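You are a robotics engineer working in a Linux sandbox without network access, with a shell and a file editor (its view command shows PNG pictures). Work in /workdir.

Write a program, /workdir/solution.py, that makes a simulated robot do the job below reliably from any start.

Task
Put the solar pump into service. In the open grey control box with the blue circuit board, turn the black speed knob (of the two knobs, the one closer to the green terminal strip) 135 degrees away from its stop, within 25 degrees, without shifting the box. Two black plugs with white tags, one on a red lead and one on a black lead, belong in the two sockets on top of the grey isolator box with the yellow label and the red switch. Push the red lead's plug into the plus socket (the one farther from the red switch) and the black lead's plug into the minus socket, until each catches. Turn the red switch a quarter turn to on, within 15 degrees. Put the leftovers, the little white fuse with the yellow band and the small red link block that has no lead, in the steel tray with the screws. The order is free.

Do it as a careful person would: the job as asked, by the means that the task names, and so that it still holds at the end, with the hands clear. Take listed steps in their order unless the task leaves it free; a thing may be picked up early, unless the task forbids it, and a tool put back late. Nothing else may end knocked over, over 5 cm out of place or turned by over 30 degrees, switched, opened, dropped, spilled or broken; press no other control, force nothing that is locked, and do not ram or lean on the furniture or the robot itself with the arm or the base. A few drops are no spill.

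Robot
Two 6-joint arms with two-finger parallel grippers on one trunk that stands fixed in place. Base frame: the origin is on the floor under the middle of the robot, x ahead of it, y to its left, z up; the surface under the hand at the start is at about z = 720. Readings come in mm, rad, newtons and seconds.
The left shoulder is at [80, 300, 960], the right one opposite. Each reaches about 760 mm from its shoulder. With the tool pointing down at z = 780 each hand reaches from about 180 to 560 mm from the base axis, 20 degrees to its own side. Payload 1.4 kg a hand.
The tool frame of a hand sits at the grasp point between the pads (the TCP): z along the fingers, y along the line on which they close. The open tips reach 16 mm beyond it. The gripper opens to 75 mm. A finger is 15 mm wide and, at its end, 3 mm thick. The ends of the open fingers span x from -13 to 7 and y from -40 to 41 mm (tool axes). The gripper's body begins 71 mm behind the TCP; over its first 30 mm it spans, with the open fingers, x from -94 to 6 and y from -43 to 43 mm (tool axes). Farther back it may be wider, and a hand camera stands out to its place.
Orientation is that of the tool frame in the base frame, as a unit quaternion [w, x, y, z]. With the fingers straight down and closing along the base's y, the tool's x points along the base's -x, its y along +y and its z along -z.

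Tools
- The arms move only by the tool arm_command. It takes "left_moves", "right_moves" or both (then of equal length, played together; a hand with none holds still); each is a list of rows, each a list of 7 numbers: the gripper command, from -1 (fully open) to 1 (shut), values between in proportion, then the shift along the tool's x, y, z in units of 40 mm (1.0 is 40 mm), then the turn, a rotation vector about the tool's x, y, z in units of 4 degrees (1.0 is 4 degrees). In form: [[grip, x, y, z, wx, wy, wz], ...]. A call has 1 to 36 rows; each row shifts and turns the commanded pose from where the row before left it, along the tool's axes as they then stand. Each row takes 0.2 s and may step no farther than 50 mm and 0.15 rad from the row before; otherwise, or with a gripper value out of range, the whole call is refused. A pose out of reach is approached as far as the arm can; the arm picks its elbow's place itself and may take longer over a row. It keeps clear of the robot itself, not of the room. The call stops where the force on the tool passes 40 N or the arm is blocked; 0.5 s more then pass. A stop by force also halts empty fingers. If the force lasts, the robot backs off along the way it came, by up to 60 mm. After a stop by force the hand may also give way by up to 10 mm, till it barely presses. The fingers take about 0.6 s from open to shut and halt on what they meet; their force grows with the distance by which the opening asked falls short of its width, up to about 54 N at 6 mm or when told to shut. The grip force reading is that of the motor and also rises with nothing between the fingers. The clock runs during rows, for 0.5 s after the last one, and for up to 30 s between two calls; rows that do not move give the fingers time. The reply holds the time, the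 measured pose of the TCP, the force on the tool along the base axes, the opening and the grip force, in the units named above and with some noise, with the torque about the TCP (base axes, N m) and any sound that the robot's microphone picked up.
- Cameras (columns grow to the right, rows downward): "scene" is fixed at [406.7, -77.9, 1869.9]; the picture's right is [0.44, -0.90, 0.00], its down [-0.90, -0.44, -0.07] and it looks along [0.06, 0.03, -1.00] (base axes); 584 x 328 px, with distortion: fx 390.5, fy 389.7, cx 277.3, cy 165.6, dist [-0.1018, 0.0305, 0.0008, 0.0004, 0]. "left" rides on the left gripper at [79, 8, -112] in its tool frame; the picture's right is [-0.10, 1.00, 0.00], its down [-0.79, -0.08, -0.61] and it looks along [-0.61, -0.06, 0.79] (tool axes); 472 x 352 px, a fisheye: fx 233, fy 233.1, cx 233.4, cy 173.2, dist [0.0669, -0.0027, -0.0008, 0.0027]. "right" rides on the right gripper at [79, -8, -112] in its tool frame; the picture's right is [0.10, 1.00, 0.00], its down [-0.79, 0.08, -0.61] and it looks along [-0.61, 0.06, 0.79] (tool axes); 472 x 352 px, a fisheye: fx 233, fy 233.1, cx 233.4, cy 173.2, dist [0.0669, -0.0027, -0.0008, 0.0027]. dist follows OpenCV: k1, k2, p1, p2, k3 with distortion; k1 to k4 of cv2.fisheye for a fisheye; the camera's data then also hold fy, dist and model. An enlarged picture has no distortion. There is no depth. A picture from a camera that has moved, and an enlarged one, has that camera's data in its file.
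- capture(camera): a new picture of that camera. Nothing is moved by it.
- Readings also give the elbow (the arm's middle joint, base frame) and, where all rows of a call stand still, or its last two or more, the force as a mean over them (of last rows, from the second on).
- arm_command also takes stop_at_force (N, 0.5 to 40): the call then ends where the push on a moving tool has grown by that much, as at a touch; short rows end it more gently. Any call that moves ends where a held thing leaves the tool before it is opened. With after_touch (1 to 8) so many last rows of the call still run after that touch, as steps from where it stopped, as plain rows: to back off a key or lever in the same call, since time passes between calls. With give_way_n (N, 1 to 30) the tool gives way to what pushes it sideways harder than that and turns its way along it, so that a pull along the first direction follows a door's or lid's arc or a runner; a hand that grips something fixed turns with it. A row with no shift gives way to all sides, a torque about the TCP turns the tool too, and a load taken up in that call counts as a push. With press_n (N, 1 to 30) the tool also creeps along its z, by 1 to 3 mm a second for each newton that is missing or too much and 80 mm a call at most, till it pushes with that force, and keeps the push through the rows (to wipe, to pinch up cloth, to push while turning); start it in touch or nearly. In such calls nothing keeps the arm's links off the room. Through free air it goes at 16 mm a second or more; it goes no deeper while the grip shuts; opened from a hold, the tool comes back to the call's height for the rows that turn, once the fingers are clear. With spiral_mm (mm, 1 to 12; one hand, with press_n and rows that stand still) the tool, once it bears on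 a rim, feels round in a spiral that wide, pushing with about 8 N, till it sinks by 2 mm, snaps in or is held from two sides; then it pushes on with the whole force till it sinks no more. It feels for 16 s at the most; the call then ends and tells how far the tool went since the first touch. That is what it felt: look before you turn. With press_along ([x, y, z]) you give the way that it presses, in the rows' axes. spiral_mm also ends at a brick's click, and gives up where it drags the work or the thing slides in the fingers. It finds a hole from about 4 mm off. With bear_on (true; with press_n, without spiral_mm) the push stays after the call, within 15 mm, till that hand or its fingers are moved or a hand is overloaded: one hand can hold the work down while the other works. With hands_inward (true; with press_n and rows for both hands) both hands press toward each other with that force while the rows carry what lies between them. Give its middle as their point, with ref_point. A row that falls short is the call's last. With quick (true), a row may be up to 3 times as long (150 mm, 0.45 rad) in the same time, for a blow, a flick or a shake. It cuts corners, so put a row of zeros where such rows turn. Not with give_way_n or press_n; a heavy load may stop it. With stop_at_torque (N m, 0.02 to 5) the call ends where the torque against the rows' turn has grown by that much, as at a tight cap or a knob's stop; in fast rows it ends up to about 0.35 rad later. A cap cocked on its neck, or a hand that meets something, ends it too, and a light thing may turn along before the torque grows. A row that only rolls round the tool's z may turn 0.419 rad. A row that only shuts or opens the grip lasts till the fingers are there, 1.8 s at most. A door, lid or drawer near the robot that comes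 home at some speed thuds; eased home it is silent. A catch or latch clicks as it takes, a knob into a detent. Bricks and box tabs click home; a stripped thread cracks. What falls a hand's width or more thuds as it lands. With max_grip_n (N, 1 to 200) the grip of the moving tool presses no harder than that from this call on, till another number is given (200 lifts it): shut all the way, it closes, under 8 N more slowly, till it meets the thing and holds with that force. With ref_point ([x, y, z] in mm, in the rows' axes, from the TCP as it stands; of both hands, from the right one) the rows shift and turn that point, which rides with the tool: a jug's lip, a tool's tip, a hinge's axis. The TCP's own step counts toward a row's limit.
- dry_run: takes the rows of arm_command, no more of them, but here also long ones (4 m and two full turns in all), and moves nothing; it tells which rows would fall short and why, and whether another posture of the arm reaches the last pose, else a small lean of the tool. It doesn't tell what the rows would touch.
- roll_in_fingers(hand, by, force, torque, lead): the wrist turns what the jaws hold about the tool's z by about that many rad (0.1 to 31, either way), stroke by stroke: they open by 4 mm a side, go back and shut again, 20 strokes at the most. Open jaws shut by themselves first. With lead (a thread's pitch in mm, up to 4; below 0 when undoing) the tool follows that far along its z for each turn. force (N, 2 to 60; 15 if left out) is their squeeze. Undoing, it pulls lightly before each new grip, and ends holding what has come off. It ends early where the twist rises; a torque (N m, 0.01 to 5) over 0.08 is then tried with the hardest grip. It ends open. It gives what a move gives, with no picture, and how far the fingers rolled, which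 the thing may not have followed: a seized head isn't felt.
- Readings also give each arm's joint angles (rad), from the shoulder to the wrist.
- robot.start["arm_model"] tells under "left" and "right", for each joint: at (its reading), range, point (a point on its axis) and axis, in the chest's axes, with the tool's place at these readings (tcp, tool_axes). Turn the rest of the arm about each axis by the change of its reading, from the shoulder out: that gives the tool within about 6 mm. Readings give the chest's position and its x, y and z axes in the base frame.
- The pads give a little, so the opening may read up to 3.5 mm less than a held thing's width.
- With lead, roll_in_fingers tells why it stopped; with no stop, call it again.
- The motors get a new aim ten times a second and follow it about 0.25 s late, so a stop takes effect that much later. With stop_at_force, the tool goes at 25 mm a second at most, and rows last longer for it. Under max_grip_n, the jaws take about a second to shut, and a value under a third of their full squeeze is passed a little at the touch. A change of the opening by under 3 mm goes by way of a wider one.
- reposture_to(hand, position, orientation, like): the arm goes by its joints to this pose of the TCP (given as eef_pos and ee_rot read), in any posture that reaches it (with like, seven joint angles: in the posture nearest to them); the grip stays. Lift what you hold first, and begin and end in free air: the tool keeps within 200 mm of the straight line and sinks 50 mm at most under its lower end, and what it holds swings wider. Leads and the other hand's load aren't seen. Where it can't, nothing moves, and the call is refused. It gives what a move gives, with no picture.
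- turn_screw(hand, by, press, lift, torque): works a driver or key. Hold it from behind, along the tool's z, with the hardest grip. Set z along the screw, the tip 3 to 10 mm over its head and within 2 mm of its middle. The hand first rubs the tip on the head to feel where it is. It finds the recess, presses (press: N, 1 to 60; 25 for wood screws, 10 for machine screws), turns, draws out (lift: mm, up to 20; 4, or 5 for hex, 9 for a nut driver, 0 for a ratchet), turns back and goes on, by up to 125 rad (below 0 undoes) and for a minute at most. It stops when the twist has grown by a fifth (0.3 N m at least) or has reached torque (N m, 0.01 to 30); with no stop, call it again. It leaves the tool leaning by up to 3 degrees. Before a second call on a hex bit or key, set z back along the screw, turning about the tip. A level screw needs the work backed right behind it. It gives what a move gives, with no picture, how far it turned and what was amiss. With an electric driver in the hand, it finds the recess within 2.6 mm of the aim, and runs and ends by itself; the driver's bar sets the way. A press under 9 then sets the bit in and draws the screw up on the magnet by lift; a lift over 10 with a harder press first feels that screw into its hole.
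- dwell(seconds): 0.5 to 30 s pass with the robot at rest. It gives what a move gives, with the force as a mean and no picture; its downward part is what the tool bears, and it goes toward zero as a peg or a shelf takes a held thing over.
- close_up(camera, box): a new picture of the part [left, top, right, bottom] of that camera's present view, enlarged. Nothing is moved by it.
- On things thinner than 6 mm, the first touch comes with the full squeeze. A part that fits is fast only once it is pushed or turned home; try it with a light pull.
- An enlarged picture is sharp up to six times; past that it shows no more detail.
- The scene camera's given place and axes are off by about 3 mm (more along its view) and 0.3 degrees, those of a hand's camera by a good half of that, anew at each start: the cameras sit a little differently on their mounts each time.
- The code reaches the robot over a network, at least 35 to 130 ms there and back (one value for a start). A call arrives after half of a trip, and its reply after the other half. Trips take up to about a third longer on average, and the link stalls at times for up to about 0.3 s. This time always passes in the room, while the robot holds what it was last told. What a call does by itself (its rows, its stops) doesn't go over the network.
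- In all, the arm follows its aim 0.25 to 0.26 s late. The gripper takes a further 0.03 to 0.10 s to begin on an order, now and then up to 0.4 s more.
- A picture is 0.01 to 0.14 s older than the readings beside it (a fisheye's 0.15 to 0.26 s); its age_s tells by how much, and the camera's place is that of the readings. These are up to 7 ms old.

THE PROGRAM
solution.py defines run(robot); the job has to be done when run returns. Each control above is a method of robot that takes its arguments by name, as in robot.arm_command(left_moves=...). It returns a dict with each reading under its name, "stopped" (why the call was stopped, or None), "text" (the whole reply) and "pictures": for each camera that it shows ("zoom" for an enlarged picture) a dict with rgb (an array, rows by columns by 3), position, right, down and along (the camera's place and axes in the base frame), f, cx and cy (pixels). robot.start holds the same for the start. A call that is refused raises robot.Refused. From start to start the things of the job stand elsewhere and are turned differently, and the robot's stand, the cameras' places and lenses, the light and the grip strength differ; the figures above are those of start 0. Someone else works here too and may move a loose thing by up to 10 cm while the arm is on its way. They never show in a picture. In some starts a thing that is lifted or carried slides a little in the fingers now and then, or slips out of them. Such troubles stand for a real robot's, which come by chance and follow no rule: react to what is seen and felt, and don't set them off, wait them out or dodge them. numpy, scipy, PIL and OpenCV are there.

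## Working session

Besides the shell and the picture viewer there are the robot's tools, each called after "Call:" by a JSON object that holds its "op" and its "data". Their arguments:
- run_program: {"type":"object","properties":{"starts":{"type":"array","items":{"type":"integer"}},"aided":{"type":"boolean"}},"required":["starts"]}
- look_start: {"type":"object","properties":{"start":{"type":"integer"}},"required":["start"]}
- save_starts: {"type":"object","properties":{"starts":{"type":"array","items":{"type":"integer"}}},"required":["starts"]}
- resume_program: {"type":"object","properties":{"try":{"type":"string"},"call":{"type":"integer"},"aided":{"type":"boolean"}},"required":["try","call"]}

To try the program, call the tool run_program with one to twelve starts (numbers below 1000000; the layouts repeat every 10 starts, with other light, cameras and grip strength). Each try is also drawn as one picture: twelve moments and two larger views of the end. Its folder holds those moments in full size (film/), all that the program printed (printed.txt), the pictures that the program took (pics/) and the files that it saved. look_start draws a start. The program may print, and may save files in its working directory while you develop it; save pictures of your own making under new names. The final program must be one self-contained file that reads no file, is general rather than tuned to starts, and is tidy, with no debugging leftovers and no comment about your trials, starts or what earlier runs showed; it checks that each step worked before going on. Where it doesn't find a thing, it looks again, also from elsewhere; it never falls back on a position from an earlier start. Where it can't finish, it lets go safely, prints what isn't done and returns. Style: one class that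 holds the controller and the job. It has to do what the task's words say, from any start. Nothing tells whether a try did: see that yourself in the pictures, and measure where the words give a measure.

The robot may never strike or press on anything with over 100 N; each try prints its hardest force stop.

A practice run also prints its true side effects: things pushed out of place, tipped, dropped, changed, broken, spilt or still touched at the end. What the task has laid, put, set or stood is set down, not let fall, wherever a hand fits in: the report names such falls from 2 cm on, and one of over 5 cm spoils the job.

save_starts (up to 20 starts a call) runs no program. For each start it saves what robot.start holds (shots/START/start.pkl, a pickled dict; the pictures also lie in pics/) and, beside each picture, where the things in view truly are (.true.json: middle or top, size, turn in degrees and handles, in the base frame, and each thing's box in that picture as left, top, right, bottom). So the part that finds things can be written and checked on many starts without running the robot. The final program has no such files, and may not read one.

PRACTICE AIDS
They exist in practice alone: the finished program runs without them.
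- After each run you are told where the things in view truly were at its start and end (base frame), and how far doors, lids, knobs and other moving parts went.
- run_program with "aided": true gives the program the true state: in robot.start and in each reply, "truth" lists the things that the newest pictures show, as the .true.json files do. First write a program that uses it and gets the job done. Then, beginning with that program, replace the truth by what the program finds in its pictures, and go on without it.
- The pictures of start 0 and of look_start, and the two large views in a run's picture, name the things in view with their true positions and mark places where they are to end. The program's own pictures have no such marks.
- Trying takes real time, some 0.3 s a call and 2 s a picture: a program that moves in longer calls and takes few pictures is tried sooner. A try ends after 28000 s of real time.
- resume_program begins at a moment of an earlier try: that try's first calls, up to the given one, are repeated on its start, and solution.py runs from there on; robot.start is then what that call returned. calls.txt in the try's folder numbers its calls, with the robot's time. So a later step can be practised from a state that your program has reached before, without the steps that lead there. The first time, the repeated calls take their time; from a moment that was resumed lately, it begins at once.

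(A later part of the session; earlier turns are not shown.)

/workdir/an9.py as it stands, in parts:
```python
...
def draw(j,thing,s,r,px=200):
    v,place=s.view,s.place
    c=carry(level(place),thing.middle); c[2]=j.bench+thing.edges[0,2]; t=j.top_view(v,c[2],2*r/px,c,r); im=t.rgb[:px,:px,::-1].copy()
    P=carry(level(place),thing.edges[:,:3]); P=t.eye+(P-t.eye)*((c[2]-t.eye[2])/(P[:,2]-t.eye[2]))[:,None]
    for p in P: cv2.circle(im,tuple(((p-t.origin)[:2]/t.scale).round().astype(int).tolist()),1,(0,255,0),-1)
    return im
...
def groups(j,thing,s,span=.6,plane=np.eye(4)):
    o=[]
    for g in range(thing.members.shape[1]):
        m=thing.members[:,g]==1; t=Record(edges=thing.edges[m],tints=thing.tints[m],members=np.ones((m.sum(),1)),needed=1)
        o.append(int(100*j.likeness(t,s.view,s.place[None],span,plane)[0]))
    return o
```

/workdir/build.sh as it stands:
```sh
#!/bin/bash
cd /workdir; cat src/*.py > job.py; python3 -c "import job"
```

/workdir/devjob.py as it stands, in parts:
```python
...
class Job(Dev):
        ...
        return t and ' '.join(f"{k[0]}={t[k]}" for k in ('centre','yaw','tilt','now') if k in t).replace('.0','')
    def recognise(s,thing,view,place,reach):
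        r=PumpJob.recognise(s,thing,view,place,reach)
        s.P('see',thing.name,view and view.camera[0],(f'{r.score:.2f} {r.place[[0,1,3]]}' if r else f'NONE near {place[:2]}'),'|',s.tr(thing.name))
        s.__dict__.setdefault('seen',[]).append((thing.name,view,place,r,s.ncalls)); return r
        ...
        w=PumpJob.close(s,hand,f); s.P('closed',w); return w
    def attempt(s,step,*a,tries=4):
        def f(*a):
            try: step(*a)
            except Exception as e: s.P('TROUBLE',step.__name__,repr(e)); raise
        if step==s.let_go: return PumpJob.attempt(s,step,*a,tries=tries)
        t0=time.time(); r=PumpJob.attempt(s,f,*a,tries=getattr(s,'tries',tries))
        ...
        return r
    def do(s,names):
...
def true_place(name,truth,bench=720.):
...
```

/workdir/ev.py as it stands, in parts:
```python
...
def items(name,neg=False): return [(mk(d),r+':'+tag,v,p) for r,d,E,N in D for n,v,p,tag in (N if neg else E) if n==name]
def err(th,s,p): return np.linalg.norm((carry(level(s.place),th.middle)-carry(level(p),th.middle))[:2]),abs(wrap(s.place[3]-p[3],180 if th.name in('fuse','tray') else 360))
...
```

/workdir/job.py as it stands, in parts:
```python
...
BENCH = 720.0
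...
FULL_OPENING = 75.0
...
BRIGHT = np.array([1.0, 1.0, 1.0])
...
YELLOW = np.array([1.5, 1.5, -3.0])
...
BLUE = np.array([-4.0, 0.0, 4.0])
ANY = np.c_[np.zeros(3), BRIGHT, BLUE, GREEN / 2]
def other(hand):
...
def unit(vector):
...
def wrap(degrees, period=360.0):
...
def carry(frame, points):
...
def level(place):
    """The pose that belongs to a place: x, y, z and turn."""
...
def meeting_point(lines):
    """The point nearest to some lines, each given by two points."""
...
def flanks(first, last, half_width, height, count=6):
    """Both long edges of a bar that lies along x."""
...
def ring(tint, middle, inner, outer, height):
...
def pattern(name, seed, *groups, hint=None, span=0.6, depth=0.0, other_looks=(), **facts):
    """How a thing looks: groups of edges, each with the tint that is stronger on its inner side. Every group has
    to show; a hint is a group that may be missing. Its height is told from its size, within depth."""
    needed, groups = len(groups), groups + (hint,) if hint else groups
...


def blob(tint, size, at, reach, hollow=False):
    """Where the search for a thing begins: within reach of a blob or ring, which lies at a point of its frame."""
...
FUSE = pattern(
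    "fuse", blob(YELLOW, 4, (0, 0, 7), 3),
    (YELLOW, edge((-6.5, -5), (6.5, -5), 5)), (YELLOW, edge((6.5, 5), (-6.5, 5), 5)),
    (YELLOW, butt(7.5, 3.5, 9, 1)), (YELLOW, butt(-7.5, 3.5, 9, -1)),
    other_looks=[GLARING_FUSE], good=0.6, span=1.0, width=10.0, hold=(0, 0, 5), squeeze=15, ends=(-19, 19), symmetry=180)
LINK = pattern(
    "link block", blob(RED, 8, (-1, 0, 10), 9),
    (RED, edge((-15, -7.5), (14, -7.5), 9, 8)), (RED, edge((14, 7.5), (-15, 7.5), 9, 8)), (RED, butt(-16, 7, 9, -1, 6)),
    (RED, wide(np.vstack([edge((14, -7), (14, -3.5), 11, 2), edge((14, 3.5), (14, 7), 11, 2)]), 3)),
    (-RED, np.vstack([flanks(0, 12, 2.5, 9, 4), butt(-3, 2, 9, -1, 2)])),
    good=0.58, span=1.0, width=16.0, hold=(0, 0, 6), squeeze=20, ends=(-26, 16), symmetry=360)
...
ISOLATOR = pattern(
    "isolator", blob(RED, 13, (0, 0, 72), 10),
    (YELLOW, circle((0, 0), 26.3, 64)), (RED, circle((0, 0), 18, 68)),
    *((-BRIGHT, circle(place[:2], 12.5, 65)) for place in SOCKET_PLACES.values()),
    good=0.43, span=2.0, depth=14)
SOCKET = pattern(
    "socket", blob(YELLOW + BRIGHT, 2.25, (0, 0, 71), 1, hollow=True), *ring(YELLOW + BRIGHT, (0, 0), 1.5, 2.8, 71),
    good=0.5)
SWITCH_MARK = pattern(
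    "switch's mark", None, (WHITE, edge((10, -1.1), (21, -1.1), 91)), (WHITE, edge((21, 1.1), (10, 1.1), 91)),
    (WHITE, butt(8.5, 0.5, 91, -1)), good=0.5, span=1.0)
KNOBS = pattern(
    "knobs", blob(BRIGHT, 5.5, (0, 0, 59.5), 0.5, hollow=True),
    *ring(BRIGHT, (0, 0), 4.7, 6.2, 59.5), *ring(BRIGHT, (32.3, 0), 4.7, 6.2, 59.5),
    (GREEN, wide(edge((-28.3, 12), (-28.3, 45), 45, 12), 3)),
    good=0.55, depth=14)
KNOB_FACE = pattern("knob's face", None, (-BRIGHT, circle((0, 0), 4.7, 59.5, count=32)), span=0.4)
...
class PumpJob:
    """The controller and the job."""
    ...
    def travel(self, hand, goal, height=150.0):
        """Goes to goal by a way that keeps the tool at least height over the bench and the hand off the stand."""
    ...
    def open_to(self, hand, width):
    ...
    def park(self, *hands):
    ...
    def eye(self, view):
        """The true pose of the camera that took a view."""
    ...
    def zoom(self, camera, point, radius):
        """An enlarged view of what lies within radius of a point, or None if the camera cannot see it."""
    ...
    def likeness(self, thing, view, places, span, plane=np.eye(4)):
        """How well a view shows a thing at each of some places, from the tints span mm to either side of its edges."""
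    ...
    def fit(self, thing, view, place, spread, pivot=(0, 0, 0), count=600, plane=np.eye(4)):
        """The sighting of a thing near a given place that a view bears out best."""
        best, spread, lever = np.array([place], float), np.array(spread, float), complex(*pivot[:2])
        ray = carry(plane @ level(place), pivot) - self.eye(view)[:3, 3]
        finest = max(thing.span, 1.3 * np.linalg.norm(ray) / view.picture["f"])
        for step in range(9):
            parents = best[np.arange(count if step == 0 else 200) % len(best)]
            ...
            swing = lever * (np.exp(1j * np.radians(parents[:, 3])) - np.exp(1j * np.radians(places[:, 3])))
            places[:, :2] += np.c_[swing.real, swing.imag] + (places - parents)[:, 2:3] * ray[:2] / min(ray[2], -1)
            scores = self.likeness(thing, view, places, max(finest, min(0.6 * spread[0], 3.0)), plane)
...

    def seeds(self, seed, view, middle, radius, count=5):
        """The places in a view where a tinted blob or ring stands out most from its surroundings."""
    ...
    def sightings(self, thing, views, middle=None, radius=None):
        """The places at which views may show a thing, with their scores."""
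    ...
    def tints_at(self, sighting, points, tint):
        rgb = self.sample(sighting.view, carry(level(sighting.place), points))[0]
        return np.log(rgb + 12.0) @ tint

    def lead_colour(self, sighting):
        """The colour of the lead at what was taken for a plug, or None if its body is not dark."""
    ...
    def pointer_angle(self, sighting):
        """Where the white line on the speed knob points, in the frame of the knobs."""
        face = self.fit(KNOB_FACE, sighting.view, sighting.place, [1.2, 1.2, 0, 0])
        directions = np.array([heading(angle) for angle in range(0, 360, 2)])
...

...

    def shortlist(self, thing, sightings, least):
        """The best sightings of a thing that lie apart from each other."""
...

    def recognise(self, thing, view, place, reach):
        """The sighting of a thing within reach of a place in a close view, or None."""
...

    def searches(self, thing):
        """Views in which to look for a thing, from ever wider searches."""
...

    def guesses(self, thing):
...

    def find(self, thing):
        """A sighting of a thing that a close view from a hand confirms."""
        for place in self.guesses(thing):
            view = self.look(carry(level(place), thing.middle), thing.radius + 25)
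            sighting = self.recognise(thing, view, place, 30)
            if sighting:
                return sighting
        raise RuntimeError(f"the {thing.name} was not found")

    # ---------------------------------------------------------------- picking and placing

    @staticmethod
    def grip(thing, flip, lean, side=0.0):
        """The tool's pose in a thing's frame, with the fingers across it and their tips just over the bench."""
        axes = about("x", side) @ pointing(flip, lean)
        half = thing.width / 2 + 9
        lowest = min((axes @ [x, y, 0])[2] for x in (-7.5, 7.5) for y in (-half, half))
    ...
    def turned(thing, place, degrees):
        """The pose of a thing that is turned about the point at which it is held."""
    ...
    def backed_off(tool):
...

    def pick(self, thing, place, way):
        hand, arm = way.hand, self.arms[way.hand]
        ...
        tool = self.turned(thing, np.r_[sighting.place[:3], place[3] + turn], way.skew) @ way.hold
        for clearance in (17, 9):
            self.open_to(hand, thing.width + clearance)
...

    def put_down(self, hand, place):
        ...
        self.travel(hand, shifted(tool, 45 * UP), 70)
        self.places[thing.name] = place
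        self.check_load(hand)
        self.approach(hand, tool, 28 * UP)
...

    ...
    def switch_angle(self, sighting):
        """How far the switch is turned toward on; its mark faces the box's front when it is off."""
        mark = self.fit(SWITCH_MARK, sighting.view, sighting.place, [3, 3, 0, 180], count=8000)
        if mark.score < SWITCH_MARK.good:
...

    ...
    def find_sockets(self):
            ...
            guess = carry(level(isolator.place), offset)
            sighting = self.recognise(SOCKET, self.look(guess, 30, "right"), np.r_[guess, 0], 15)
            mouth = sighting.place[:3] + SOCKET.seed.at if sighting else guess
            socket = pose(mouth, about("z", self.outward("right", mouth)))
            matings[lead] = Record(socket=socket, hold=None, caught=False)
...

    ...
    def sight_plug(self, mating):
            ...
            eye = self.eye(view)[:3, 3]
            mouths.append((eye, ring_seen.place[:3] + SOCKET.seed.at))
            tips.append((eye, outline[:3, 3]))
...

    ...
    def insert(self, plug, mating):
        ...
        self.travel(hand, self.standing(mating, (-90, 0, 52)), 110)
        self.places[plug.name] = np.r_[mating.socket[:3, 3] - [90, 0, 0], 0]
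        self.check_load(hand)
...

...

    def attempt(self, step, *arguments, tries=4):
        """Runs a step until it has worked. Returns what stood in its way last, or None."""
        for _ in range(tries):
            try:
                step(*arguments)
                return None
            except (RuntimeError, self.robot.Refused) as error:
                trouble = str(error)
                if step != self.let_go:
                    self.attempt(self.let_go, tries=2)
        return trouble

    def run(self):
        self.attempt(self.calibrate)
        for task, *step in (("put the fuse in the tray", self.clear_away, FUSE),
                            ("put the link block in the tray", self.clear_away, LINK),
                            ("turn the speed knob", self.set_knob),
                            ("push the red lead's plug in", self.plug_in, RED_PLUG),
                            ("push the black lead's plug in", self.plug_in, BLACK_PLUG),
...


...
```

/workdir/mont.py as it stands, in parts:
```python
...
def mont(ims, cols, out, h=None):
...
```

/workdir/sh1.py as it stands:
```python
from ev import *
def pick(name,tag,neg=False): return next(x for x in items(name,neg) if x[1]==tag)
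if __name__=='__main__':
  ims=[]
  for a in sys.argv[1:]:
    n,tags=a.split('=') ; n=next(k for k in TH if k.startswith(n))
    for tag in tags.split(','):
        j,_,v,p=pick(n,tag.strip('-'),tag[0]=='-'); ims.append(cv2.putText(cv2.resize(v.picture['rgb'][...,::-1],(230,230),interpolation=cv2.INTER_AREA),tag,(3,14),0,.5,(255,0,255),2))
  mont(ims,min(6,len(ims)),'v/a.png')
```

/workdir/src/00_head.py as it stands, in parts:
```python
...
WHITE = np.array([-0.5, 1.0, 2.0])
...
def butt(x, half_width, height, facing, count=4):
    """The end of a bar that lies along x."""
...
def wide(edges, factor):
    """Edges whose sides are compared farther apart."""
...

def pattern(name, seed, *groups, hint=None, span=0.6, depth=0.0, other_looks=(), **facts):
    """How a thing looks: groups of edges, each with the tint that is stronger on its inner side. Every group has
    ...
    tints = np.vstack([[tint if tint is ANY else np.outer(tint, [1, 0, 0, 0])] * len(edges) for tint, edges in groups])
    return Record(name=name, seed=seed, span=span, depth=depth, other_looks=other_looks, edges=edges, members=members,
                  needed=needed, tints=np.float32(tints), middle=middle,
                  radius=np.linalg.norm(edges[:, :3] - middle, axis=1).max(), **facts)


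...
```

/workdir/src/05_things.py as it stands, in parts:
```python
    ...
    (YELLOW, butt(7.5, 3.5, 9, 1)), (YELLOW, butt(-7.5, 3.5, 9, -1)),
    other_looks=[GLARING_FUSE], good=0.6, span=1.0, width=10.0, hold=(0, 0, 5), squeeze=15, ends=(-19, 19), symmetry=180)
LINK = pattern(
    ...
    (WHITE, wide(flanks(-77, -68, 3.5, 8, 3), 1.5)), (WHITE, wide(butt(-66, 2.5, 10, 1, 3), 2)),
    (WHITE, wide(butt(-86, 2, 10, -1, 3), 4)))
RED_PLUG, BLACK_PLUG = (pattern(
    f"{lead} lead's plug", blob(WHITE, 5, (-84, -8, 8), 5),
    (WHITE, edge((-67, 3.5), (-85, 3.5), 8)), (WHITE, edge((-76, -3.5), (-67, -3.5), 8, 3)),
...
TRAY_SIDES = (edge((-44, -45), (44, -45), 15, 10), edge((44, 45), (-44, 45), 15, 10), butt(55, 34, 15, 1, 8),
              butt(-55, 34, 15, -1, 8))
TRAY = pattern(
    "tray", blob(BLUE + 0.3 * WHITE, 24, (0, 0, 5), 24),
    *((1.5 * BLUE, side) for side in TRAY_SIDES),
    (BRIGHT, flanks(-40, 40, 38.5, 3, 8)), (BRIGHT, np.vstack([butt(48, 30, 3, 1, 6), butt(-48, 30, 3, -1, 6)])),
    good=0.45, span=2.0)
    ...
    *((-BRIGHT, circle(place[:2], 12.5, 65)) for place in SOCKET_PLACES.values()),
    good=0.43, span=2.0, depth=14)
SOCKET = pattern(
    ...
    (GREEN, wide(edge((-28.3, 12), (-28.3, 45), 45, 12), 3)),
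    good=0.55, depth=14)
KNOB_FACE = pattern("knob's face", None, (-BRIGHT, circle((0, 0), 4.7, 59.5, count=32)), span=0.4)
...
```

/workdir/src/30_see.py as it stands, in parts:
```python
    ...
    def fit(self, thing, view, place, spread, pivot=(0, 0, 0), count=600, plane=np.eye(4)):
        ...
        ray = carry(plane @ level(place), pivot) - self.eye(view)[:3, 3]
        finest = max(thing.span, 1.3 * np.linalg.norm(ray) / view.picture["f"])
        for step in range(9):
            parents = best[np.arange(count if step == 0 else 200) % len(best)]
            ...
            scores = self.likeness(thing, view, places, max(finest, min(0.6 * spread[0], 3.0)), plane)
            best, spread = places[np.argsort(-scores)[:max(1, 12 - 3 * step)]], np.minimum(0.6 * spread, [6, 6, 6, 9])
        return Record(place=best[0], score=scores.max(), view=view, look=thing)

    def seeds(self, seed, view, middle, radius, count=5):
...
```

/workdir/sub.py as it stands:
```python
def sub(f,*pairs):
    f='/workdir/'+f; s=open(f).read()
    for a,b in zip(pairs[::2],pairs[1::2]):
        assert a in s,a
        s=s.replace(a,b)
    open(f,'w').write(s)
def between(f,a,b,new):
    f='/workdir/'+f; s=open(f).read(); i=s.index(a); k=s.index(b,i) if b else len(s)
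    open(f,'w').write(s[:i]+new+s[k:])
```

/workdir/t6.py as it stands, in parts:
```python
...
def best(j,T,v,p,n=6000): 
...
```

View /workdir/v/a.png

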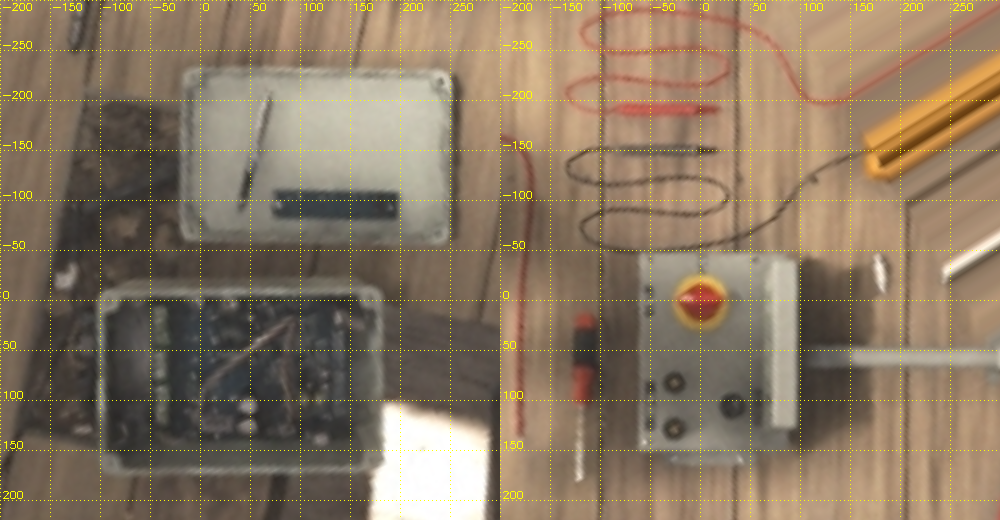

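```bash
cd /workdir; cat > t8.py <<'E'
from t6 import *
n="red lead's plug"
for tag in ('32:k0','32:k1'):
    j,t,v,p=pick(n,tag); T=TH[n]; s0=best(j,T,v,p,20000)
    print([ (sp,round(j.likeness(T,v,s0.place[None],sp)[0],2),groups(j,T,s0,sp)) for sp in (0.6,1,1.5,2,3)])
    S=j.sightings(T,[v],carry(level(p+[4,-4,0,4]),T.seed.at),35)
    print([(round(s.score,2),s.place.round().tolist(),j.lead_colour(s)) for s in S if s.score>.3])
E
OMP_NUM_THREADS=1 python3 t8.py
```

```text
[(0.6, np.float64(0.81), [89, 81, 92, 91, 81, 84, 72]), (1, np.float64(0.83), [95, 80, 94, 93, 82, 91, 73]), (1.5, np.float64(0.82), [94, 76, 94, 93, 81, 90, 77]), (2, np.float64(0.78), [89, 72, 94, 93, 79, 70, 82]), (3, np.float64(0.56), [84, 66, 94, 93, 73, 1, 85])]
[(np.float64(0.31), [398.0, 8.0, 720.0, -104.0], 'black'), (np.float64(0.43), [398.0, -69.0, 720.0, -96.0], 'black'), (np.float64(0.43), [398.0, -70.0, 720.0, -96.0], 'black')]
[(0.6, np.float64(0.74), [78, 91, 80, 91, 78, 63, 72]), (1, np.float64(0.79), [81, 94, 91, 91, 82, 76, 72]), (1.5, np.float64(0.78), [79, 94, 93, 92, 82, 75, 67]), (2, np.float64(0.67), [76, 92, 93, 92, 81, 40, 66]), (3, np.float64(0.52), [71, 83, 93, 92, 77, 0, 68])]
[(np.float64(0.3), [414.0, -69.0, 720.0, -83.0], 'black'), (np.float64(0.33), [407.0, -77.0, 720.0, -93.0], 'black')]
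```

```bash
cd /workdir; python3 - <<'E'
from sub import *
sub('src/30_see.py','''        finest = max(thing.span, 1.3 * np.linalg.norm(ray) / view.picture["f"])
''','''        finest, sector = max(thing.span, 1.3 * np.linalg.norm(ray) / view.picture["f"]), spread[3] / 6 + 0.1
''','''            best, spread = places[np.argsort(-scores)[:max(1, 12 - 3 * step)]], np.minimum(0.6 * spread, [6, 6, 6, 9])
        return Record(place=best[0], score=scores.max(), view=view, look=thing)
''','''            ranked = places[np.argsort(-scores)]
            leaders = np.sort(np.unique(ranked[:, 3] // sector, return_index=True)[1])
            best, spread = ranked[leaders[:max(1, 12 - 3 * step)]], np.minimum(0.6 * spread, [6, 6, 6, 9])
        return Record(place=best[0], score=thing.trust * scores.max(), view=view, look=thing)
''')
sub('src/00_head.py','depth=0.0, other_looks=(), **facts','depth=0.0, trust=1.0, other_looks=(), **facts',
'''    return Record(name=name, seed=seed, span=span, depth=depth, other_looks=other_looks, edges=edges, members=members,
                  needed=needed, tints=np.float32(tints), middle=middle,
''','''    return Record(name=name, seed=seed, span=span, depth=depth, trust=trust, other_looks=other_looks, edges=edges,
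                  members=members, needed=needed, tints=np.float32(tints), middle=middle,
''')
sub('src/05_things.py','(WHITE, wide(butt(-86, 2, 10, -1, 3), 4)))','(WHITE, wide(butt(-86, 2, 10, -1, 3), 4)), trust=0.85)',
 'good=0.6, span=1.0, width=10.0','good=0.63, span=1.0, width=10.0','good=0.43, span=2.0, depth=14)','good=0.43, span=2.0, depth=14, footprint=((-62, -48), (97, 160)))',
 'good=0.55, depth=14)','good=0.55, depth=14, footprint=((-100, -18), (200, 175)))')
E
./build.sh; OMP_NUM_THREADS=1 python3 ev.py
```

```text
fuse 58 pct [72.0, 77.0, 89.0, 91.0] good 0.63 BAD 0 NEG [(56, '19:c259'), (55, '19:c98'), (47, '19:c93'), (33, '19:c103')]
link block 51 pct [64.0, 78.0, 86.0, 89.0] good 0.58 BAD 0 NEG []
red lead's plug 58 pct [0.0, 62.0, 79.0, 81.0] good 0.55 BAD 32:k0=0.00 32:k1=0.00 39:k2=0.52/13mm1d 3 NEG []
black lead's plug 75 pct [56.0, 65.0, 70.0, 75.0] good 0.55 BAD 13:c294=0.56/8mm5d 18:c642=0.57/4mm1d 2 NEG [(80, '18:c637')]
tray 43 pct [40.0, 44.0, 61.0, 77.0] good 0.45 BAD 15:c83=0.48/10mm1d 15:c115=0.46/9mm0d 17:c82=0.43/3mm0d 35:k1=0.40/1mm0d 37:k0=0.44/5mm1d 37:k1=0.41/4mm2d 6 NEG [(35, '17:c282'), (29, '17:c119'), (26, '17:c87'), (24, '17:c90')]
isolator 31 pct [54.0, 57.0, 62.0, 66.0] good 0.43 BAD 0 NEG []
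knobs 32 pct [54.0, 74.0, 83.0, 86.0] good 0.55 BAD 38:k1=0.54/1mm1d 1 NEG []
```

```bash
cd /workdir; cat > t8.py <<'E'
from t6 import *
n="red lead's plug"; ims=[]
for tag in ('32:k0','32:k1','39:k2'):
    j,t,v,p=pick(n,tag); T=TH[n]; s0=best(j,T,v,p,20000); mid=carry(level(p+[4,-4,0,4]),T.seed.at)
    sd=j.seeds(T.seed,v,mid,35); print(tag,round(s0.score,2),s0.place,np.round(carry(np.linalg.inv(level(s0.place)),sd)[:,:2]).tolist())
    for q in sd[:3]:
        print('  ',[(round(s.score*100),round(s.place[3])) for s in (j.fit(T,v,[*(q-T.seed.at),0],[5,5,0,180],T.seed.at,3000) for _ in range(6))])
    ims.append(draw(j,T,s0,65,250))
mont(ims,3,'v/a.png')
E
OMP_NUM_THREADS=1 python3 t8.py
```

```text
32:k0 0.81 [406.2  82.2 720.   89.6] [[-76.0, 4.0], [-111.0, -9.0], [-108.0, -26.0], [-59.0, -27.0], [-85.0, -65.0]]
   [(23, 3), (23, 0), (23, 0), (23, 0), (26, -89), (23, 0)]
   [(24, -88), (19, -83), (27, -87), (25, -88), (27, -87), (27, -87)]
   [(16, -149), (17, -111), (17, -111), (16, -111), (16, -150), (17, -143)]
32:k1 0.74 [405.3  81.1 720.   90. ] [[-76.0, 4.0], [-111.0, -10.0], [-102.0, -29.0], [-59.0, -29.0], [-107.0, -51.0]]
   [(21, -90), (21, -89), (21, -90), (19, -104), (21, -90), (19, -91)]
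   [(26, -146), (26, -144), (26, -145), (26, -146), (26, -147), (26, -146)]
   [(25, -116), (16, -145), (20, -152), (18, -163), (13, -141), (19, -155)]
39:k2 0.78 [406.5  71.1 720.   89.9] [[-77.0, 4.0], [-49.0, 5.0], [-48.0, -28.0], [-117.0, -12.0], [-58.0, -64.0]]
   [(23, -11), (23, -11), (24, -10), (28, -91), (29, -91), (24, -10)]
   [(14, -90), (16, -89), (14, -90), (14, -90), (14, -91), (15, -13)]
   [(11, 90), (10, -142), (7, 110), (8, -121), (9, -116), (10, -142)]
```

```bash
cd /workdir; python3 - <<'E'
from sub import *
sub('src/05_things.py','blob(WHITE, 5, (-84, -8, 8), 5)','blob(WHITE, 5, (-80, -3, 8), 8)')
E
./build.sh; OMP_NUM_THREADS=1 python3 ev.py plug; cat > t8.py <<'E'
from t6 import *
for j,t,v,p in items('tray'):
    s=j.fit(TRAY,v,p,[14,14,0,6],TRAY.middle,3000)
    if s.score<.6: print(t,round(s.score,2),groups(j,TRAY,s,2),end='; ')
E
OMP_NUM_THREADS=1 python3 t8.py
```

```text
red lead's plug 58 pct [64.0, 72.0, 80.0, 81.0] good 0.55 BAD 0 NEG []
black lead's plug 75 pct [56.0, 64.0, 70.0, 75.0] good 0.55 BAD 13:c294=0.56/8mm5d 18:c642=0.57/4mm1d 2 NEG [(80, '18:c637')]
11:c82 0.6 [70, 82, 72, 40, 82, 71]; 11:c104 0.6 [67, 74, 69, 49, 79, 58]; 14:c106 0.52 [70, 34, 62, 87, 51, 75]; 15:c83 0.47 [35, 61, 49, 66, 46, 78]; 15:c115 0.46 [30, 69, 58, 69, 41, 79]; 17:c82 0.44 [63, 67, 60, 33, 75, 31]; 18:c106 0.59 [88, 45, 67, 65, 64, 80]; 31:k0 0.59 [68, 81, 74, 38, 83, 72]; 35:k0 0.51 [42, 71, 62, 65, 42, 76]; 35:k1 0.39 [22, 50, 45, 72, 44, 81]; 37:k0 0.45 [66, 78, 64, 22, 77, 44]; 37:k1 0.42 [59, 75, 63, 16, 74, 46]; 
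```

```bash
cd /workdir; cat > t8.py <<'E'
from t6 import *
import ev
FL=(flanks(-40, 40, 38.5, 3, 8), np.vstack([butt(48, 30, 3, 1, 6), butt(-48, 30, 3, -1, 6)]))
def mk_(a,b,hint=None,span=2.0):
    return pattern("tray", TRAY.seed,*((a, s) for s in TRAY_SIDES),*((b,f) for f in FL),hint=hint,good=.45,span=span)
V={'now':mk_(1.5*BLUE,BRIGHT),'gain':mk_(3*BLUE,2*BRIGHT),'gain2':mk_(3*BLUE,BRIGHT),'any':mk_(ANY,BRIGHT),'span3':mk_(2.5*BLUE,1.5*BRIGHT,span=3.)}
def f(k):
    T=V[k]
    P=[j.fit(T,v,p,[14,14,0,6],T.middle,3000) for j,t,v,p in items('tray')]
    E=[err(TRAY,s,i[3])[1] for s,i in zip(P,items('tray'))]
    N=[max(s.score for s in j.sightings(T,[v],p[:3],54)) for j,t,v,p in items('tray',True)]
    return k,np.round(np.sort([s.score for s in P])[[0,1,2,3,5,10,20]],2).tolist(),round(max(E),1),np.round(np.sort(N)[::-1][:5],2).tolist()
with Pool(2) as P:
    for r in P.map(f,V): print(r)
E
OMP_NUM_THREADS=1 python3 t8.py
```

```text
('now', [0.39, 0.42, 0.44, 0.45, 0.47, 0.6, 0.77], np.float64(2.1), [0.33, 0.28, 0.25, 0.23, 0.23])
('gain', [0.49, 0.53, 0.57, 0.58, 0.64, 0.76, 0.91], np.float64(2.5), [0.45, 0.35, 0.32, 0.32, 0.31])
('gain2', [0.46, 0.51, 0.55, 0.55, 0.6, 0.74, 0.86], np.float64(2.9), [0.4, 0.33, 0.32, 0.27, 0.26])
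('any', [0.51, 0.57, 0.59, 0.59, 0.63, 0.72, 0.79], np.float64(1.4), [0.38, 0.37, 0.36, 0.33, 0.33])
('span3', [0.51, 0.54, 0.56, 0.57, 0.69, 0.77, 0.9], np.float64(3.6), [0.46, 0.45, 0.36, 0.33, 0.3])
```

```bash
cd /workdir; python3 - <<'E'
import re
s=open('t8.py').read()
s=re.sub(r"V=\{.*\}\n","V={'anyh':mk_(ANY,BRIGHT,(3*BLUE,np.vstack(TRAY_SIDES))),'anyh2':mk_(ANY,1.5*BRIGHT,(4*BLUE,np.vstack(TRAY_SIDES)))}\n",s)
open('t8.py','w').write(s)
E
OMP_NUM_THREADS=1 python3 t8.py
```

```text
('anyh', [0.5, 0.58, 0.58, 0.59, 0.62, 0.74, 0.82], np.float64(1.5), [0.4, 0.4, 0.32, 0.32, 0.28])
('anyh2', [0.52, 0.59, 0.6, 0.6, 0.64, 0.77, 0.85], np.float64(1.4), [0.43, 0.38, 0.36, 0.34, 0.31])
```

```bash
cd /workdir; python3 - <<'E'
from sub import *
between('src/05_things.py','TRAY = pattern(','SOCKET_PLACES','''TRAY = pattern(
    "tray", blob(BLUE + 0.3 * WHITE, 24, (0, 0, 5), 24),
    *((ANY, side) for side in TRAY_SIDES), (1.5 * BRIGHT, flanks(-40, 40, 38.5, 3, 8)),
    (1.5 * BRIGHT, np.vstack([butt(48, 30, 3, 1, 6), butt(-48, 30, 3, -1, 6)])),
    hint=(4 * BLUE, np.vstack(TRAY_SIDES)), good=0.5, span=2.0)
''')
E
./build.sh; cat > t8.py <<'E'
from t6 import *
for n in ('knobs','isolator'):
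    T=TH[n]; by={}
    for j,t,v,p in items(n):
        s=j.recognise(T,v,p,30)
        if s: by.setdefault(t[:2],[]).append((j,s,p))
    print(n)
    for k,L in by.items():
        j=L[0][0]; P=[carry(level(s.place),T.seed.at) for _,s,_ in L]; E=[j.eye(s.view)[:3,3] for _,s,_ in L]
        ang=max(np.degrees(np.arccos(np.clip(unit(p-e)@unit(P[0]-E[0]),-1,1))) for p,e in zip(P,E))
        X=meeting_point(list(zip(E,P))) if ang>10 else None
        print(' ',k,'dz',[round(s.place[2]-720) for _,s,_ in L],'ang',round(ang),'tri',X is not None and round(X[2]-720-T.seed.at[2],1),end=';')
    print()
E
OMP_NUM_THREADS=1 python3 t8.py
```

```text
knobs
  10 dz [0] ang 0 tri False;  11 dz [0] ang 0 tri False;  12 dz [0] ang 0 tri False;  13 dz [6] ang 0 tri False;  14 dz [1] ang 0 tri False;  15 dz [3] ang 0 tri False;  16 dz [2, 3] ang 7 tri False;  17 dz [4] ang 0 tri False;  18 dz [-2] ang 0 tri False;  19 dz [0] ang 0 tri False;  23 dz [0] ang 0 tri False;  30 dz [4, 4] ang 18 tri -1.9;  31 dz [2, 1] ang 23 tri -3.4;  32 dz [4, 2] ang 18 tri -6.4;  33 dz [12, 11] ang 19 tri -1.7;  34 dz [5, 5] ang 23 tri -3.6;  35 dz [0, 1] ang 23 tri -7.2;  36 dz [7, 6] ang 18 tri -3.6;  37 dz [0, -2] ang 19 tri -3.7;  38 dz [4] ang 0 tri False;  39 dz [3, 2] ang 19 tri -5.4;
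isolator
  10 dz [2] ang 0 tri False;  11 dz [3] ang 0 tri False;  12 dz [0] ang 0 tri False;  13 dz [3] ang 0 tri False;  14 dz [2] ang 0 tri False;  15 dz [4] ang 0 tri False;  16 dz [4] ang 0 tri False;  17 dz [2] ang 0 tri False;  18 dz [4] ang 0 tri False;  19 dz [0] ang 0 tri False;  23 dz [6] ang 0 tri False;  30 dz [1, -1] ang 24 tri -6.2;  31 dz [3, 1] ang 28 tri 0.7;  32 dz [-1, -3] ang 26 tri -1.4;  33 dz [5, 9] ang 26 tri 2.6;  34 dz [1, 0] ang 26 tri -2.7;  35 dz [2, -3] ang 27 tri -2.9;  36 dz [2, 2] ang 25 tri 1.7;  37 dz [1, -2] ang 26 tri 4.6;  38 dz [6, 5] ang 26 tri 0.6;  39 dz [2, 0] ang 26 tri 2.0;
```

```bash
cd /workdir; python3 - <<'E'
from sub import *
sub('src/00_head.py','Its height is told from its size, within depth."""','It may look as if it were higher or lower by depth."""')
sub('src/30_see.py','''        """The sighting of a thing near a given place that a view bears out best."""
''','''        """The sighting of a thing near a given place that a view bears out best: where it seems to be by its size,
        and its place on the same ray at the given height."""
''','''        ray = carry(plane @ level(place), pivot) - self.eye(view)[:3, 3]
''','''        ray = carry(plane @ level(place), pivot) - self.eye(view)[:3, 3]
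        slant = np.r_[ray[:2] / min(ray[2], -1), 1, 0]
''','(places - parents)[:, 2:3] * ray[:2] / min(ray[2], -1)','(places - parents)[:, 2:3] * slant[:2]',
'''        return Record(place=best[0], score=thing.trust * scores.max(), view=view, look=thing)
''','''        return Record(seeming=best[0], place=best[0] + (place[2] - best[0, 2]) * slant,
                      score=thing.trust * scores.max(), view=view, look=thing)
''','carry(level(sighting.place), points))[0]','carry(level(sighting.seeming), points))[0]','self.fit(KNOB_FACE, sighting.view, sighting.place,','self.fit(KNOB_FACE, sighting.view, sighting.seeming,')
sub('src/05_things.py','''blob(YELLOW + BRIGHT, 2.25, (0, 0, 71), 1, hollow=True), *ring(YELLOW + BRIGHT, (0, 0), 1.5, 2.8, 71),''','''blob(YELLOW + BRIGHT, 2.25, (0, 0, 0), 1, hollow=True), *ring(YELLOW + BRIGHT, (0, 0), 1.5, 2.8, 0),''')
between('src/35_find.py','    def shortlist(','    def searches(','''    def in_a_box(self, sighting):
        """Whether what was seen belongs to the control box or the isolator."""
        point = carry(level(sighting.place), sighting.look.middle)
        ray = self.eye(sighting.view)[:3, 3] - point
        for box in (KNOBS, ISOLATOR):
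            if box.name in self.places:
                spot = carry(np.linalg.inv(level(self.places[box.name])), point + 40 * ray / ray[2])[:2]
                if (box.footprint[0] < spot).all() and (spot < box.footprint[1]).all():
                    return True
        return False

    def shortlist(self, thing, sightings, least):
        """The best sightings of a thing that lie apart from each other."""
        kept = []
        for sighting in sorted(sightings, key=lambda sighting: -sighting.score):
            if (sighting.score < least or any(np.linalg.norm(sighting.place[:2] - old.place[:2]) < 20 for old in kept)
                    or thing.loose and self.in_a_box(sighting)):
                continue
            if not thing.lead or self.lead_colour(sighting) == thing.lead:
                kept.append(sighting)
        return kept[:4]

    def recognise(self, thing, view, place, reach, strictness=1.0):
        """The sighting of a thing within reach of a place in a close view, or None."""
        if view is None:
            return None
        seen = self.sightings(thing, [view], carry(level(place), thing.seed.at), reach + thing.seed.reach)
        seen += [self.fit(look, view, place, [10, 10, look.depth, 10], thing.middle, 4000)
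                 for look in (thing, *thing.other_looks)]
        return next(iter(self.shortlist(thing, seen, strictness * thing.good)), None)

''')
between('src/35_find.py','    def find(',None,'''    def find(self, thing):
        """A sighting of a thing that a close view from a hand confirms. The first guesses get several views."""
        tried = []
        for place in self.guesses(thing):
            if any(np.linalg.norm(place - old) < 15 for old in tried[1:]):
                continue
            tried.append(place)
            for swing, tilt in ((0, 0), (-25, 20), (25, 20))[:3 if len(tried) < 4 else 1]:
                view = self.look(carry(level(place), thing.middle), thing.radius + 25, swing=swing, tilt=tilt)
                sighting = self.recognise(thing, view, place, 30)
                if sighting:
                    self.places[thing.name] = sighting.place
                    return sighting
        raise LookupError(f"the {thing.name} was not found")

''')
between('src/40_handle.py','    def pick(self','        for clearance in','''    def hover(self, thing, place, way):
        """Takes the open hand over a thing and returns its sighting from there, or None."""
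        self.park(other(way.hand))
        self.open_to(way.hand, FULL_OPENING)
        self.travel(way.hand, self.backed_off(self.turned(thing, place, way.skew) @ way.hold))
        view = self.zoom(way.hand, carry(level(place), thing.middle), thing.radius + 25)
        return self.recognise(thing, view, place, 20, 0.85)

    def pick(self, thing, place, way):
        hand, arm = way.hand, self.arms[way.hand]
        glimpse = self.hover(thing, place, way)
        seen = (glimpse or self.find(thing)).place
        turn = wrap(seen[3] - place[3], thing.symmetry)
        if abs(turn) > 8 or np.linalg.norm(seen[:3] - place[:3]) > 30:
            raise RuntimeError(f"the {thing.name} has moved")
        if not glimpse:
            self.hover(thing, place, way)
        tool = self.turned(thing, np.r_[seen[:3], place[3] + turn], way.skew) @ way.hold
''')
sub('src/40_handle.py','self.places[thing.name] = place\n','self.places[thing.name] = np.r_[place[:2], BENCH, place[3]]\n')
sub('src/00_head.py','''depth=0.0, trust=1.0, other_looks=(), **facts):''','''depth=0.0, trust=1.0, other_looks=(), lead=None, **facts):''',
'''members=members, needed=needed, tints=np.float32(tints), middle=middle,
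''','''members=members, needed=needed, tints=np.float32(tints), middle=middle, lead=lead,
                  loose="squeeze" in facts, ''','''loose="squeeze" in facts,                   radius''','''loose="squeeze" in facts, radius''')
sub('src/50_job.py','self.fit(SWITCH_MARK, sighting.view, sighting.place,','self.fit(SWITCH_MARK, sighting.view, sighting.seeming,',
'''            sighting = self.recognise(SOCKET, self.look(guess, 30, "right"), np.r_[guess, 0], 15)
            mouth = sighting.place[:3] + SOCKET.seed.at if sighting else guess
''','''            sighting = self.recognise(SOCKET, self.look(guess, 32, "right"), np.r_[guess, 0], 20)
            mouth = sighting.place[:3] if sighting else guess
''','ring_seen.place[:3] + SOCKET.seed.at','ring_seen.place[:3]',
'np.r_[mating.socket[:3, 3] - [90, 0, 0], 0]','np.r_[mating.socket[:2, 3] - [90, 0], BENCH, 0]',
'''        for _ in range(tries):
            try:
                step(*arguments)
                return None
            except (RuntimeError, self.robot.Refused) as error:
                trouble = str(error)
                if step != self.let_go:
                    self.attempt(self.let_go, tries=2)
''','''        while tries > 0:
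            try:
                step(*arguments)
                return None
            except (RuntimeError, LookupError, self.robot.Refused) as error:
                trouble, tries = str(error), tries - (3 if isinstance(error, LookupError) else 1)
                if step != self.let_go:
                    self.attempt(self.let_go, tries=2)
''','*arguments, tries=4):','*arguments, tries=6):',
'''        for task, *step in (("put the fuse in the tray", self.clear_away, FUSE),
                            ("put the link block in the tray", self.clear_away, LINK),
                            ("turn the speed knob", self.set_knob),
''','''        for task, *step in (("turn the speed knob", self.set_knob),
                            ("put the fuse in the tray", self.clear_away, FUSE),
                            ("put the link block in the tray", self.clear_away, LINK),
''')
sub('devjob.py','''    def recognise(s,thing,view,place,reach):
        r=PumpJob.recognise(s,thing,view,place,reach)''','''    def recognise(s,thing,view,place,*a):
        r=PumpJob.recognise(s,thing,view,place,*a)''','def attempt(s,step,*a,tries=4)','def attempt(s,step,*a,tries=6)')
sub('an9.py','v,place=s.view,s.place','v,place=s.view,getattr(s,"seeming",s.place)','s.view,s.place[None],span,plane','s.view,getattr(s,"seeming",s.place)[None],span,plane')
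sub('gs.py',"    o={}\n","    o={}; K={n:true_place(n,truth) for n in ('knobs',)}; j.places=K\n")
E
./build.sh; grep -n "def pattern" -A14 job.py; OMP_NUM_THREADS=1 python3 ev.py tray knobs isol
cat > solution.py <<'E'
import sys; sys.path.insert(0,'/workdir')
from devjob import *
def run(robot):
    j=Job(robot); j.tries=4; j.do('cal knob fuse link red black switch red black park')
E
```

```text
167:def pattern(name, seed, *groups, hint=None, span=0.6, depth=0.0, trust=1.0, other_looks=(), lead=None, **facts):
168-    """How a thing looks: groups of edges, each with the tint that is stronger on its inner side. Every group has
169-    to show; a hint is a group that may be missing. It may look as if it were higher or lower by depth."""
170-    needed, groups = len(groups), groups + (hint,) if hint else groups
171-    members = np.repeat(np.eye(len(groups)), [len(edges) for _, edges in groups], 0)
172-    edges = np.vstack([edges for _, edges in groups])
173-    middle = (edges[:, :3].min(0) + edges[:, :3].max(0)) / 2
174-    tints = np.vstack([[tint if tint is ANY else np.outer(tint, [1, 0, 0, 0])] * len(edges) for tint, edges in groups])
175-    return Record(name=name, seed=seed, span=span, depth=depth, trust=trust, other_looks=other_looks, edges=edges,
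176-                  members=members, needed=needed, tints=np.float32(tints), middle=middle, lead=lead,
177-                  loose="squeeze" in facts, radius=np.linalg.norm(edges[:, :3] - middle, axis=1).max(), **facts)
178-
179-
180-def blob(tint, size, at, reach, hollow=False):
181-    """Where the search for a thing begins: within reach of a blob or ring, which lies at a point of its frame."""
tray 43 pct [52.0, 61.0, 77.0, 85.0] good 0.5 BAD 35:k1=0.52/3mm1d 1 NEG [(41, '17:c282'), (37, '17:c119'), (35, '17:c116'), (34, '18:c173')]
isolator 31 pct [54.0, 57.0, 62.0, 66.0] good 0.43 BAD 38:k1=0.54/21mm1d 1 NEG []
knobs 32 pct [54.0, 74.0, 83.0, 86.0] good 0.55 BAD 38:k1=0.54/3mm1d 1 NEG []
```

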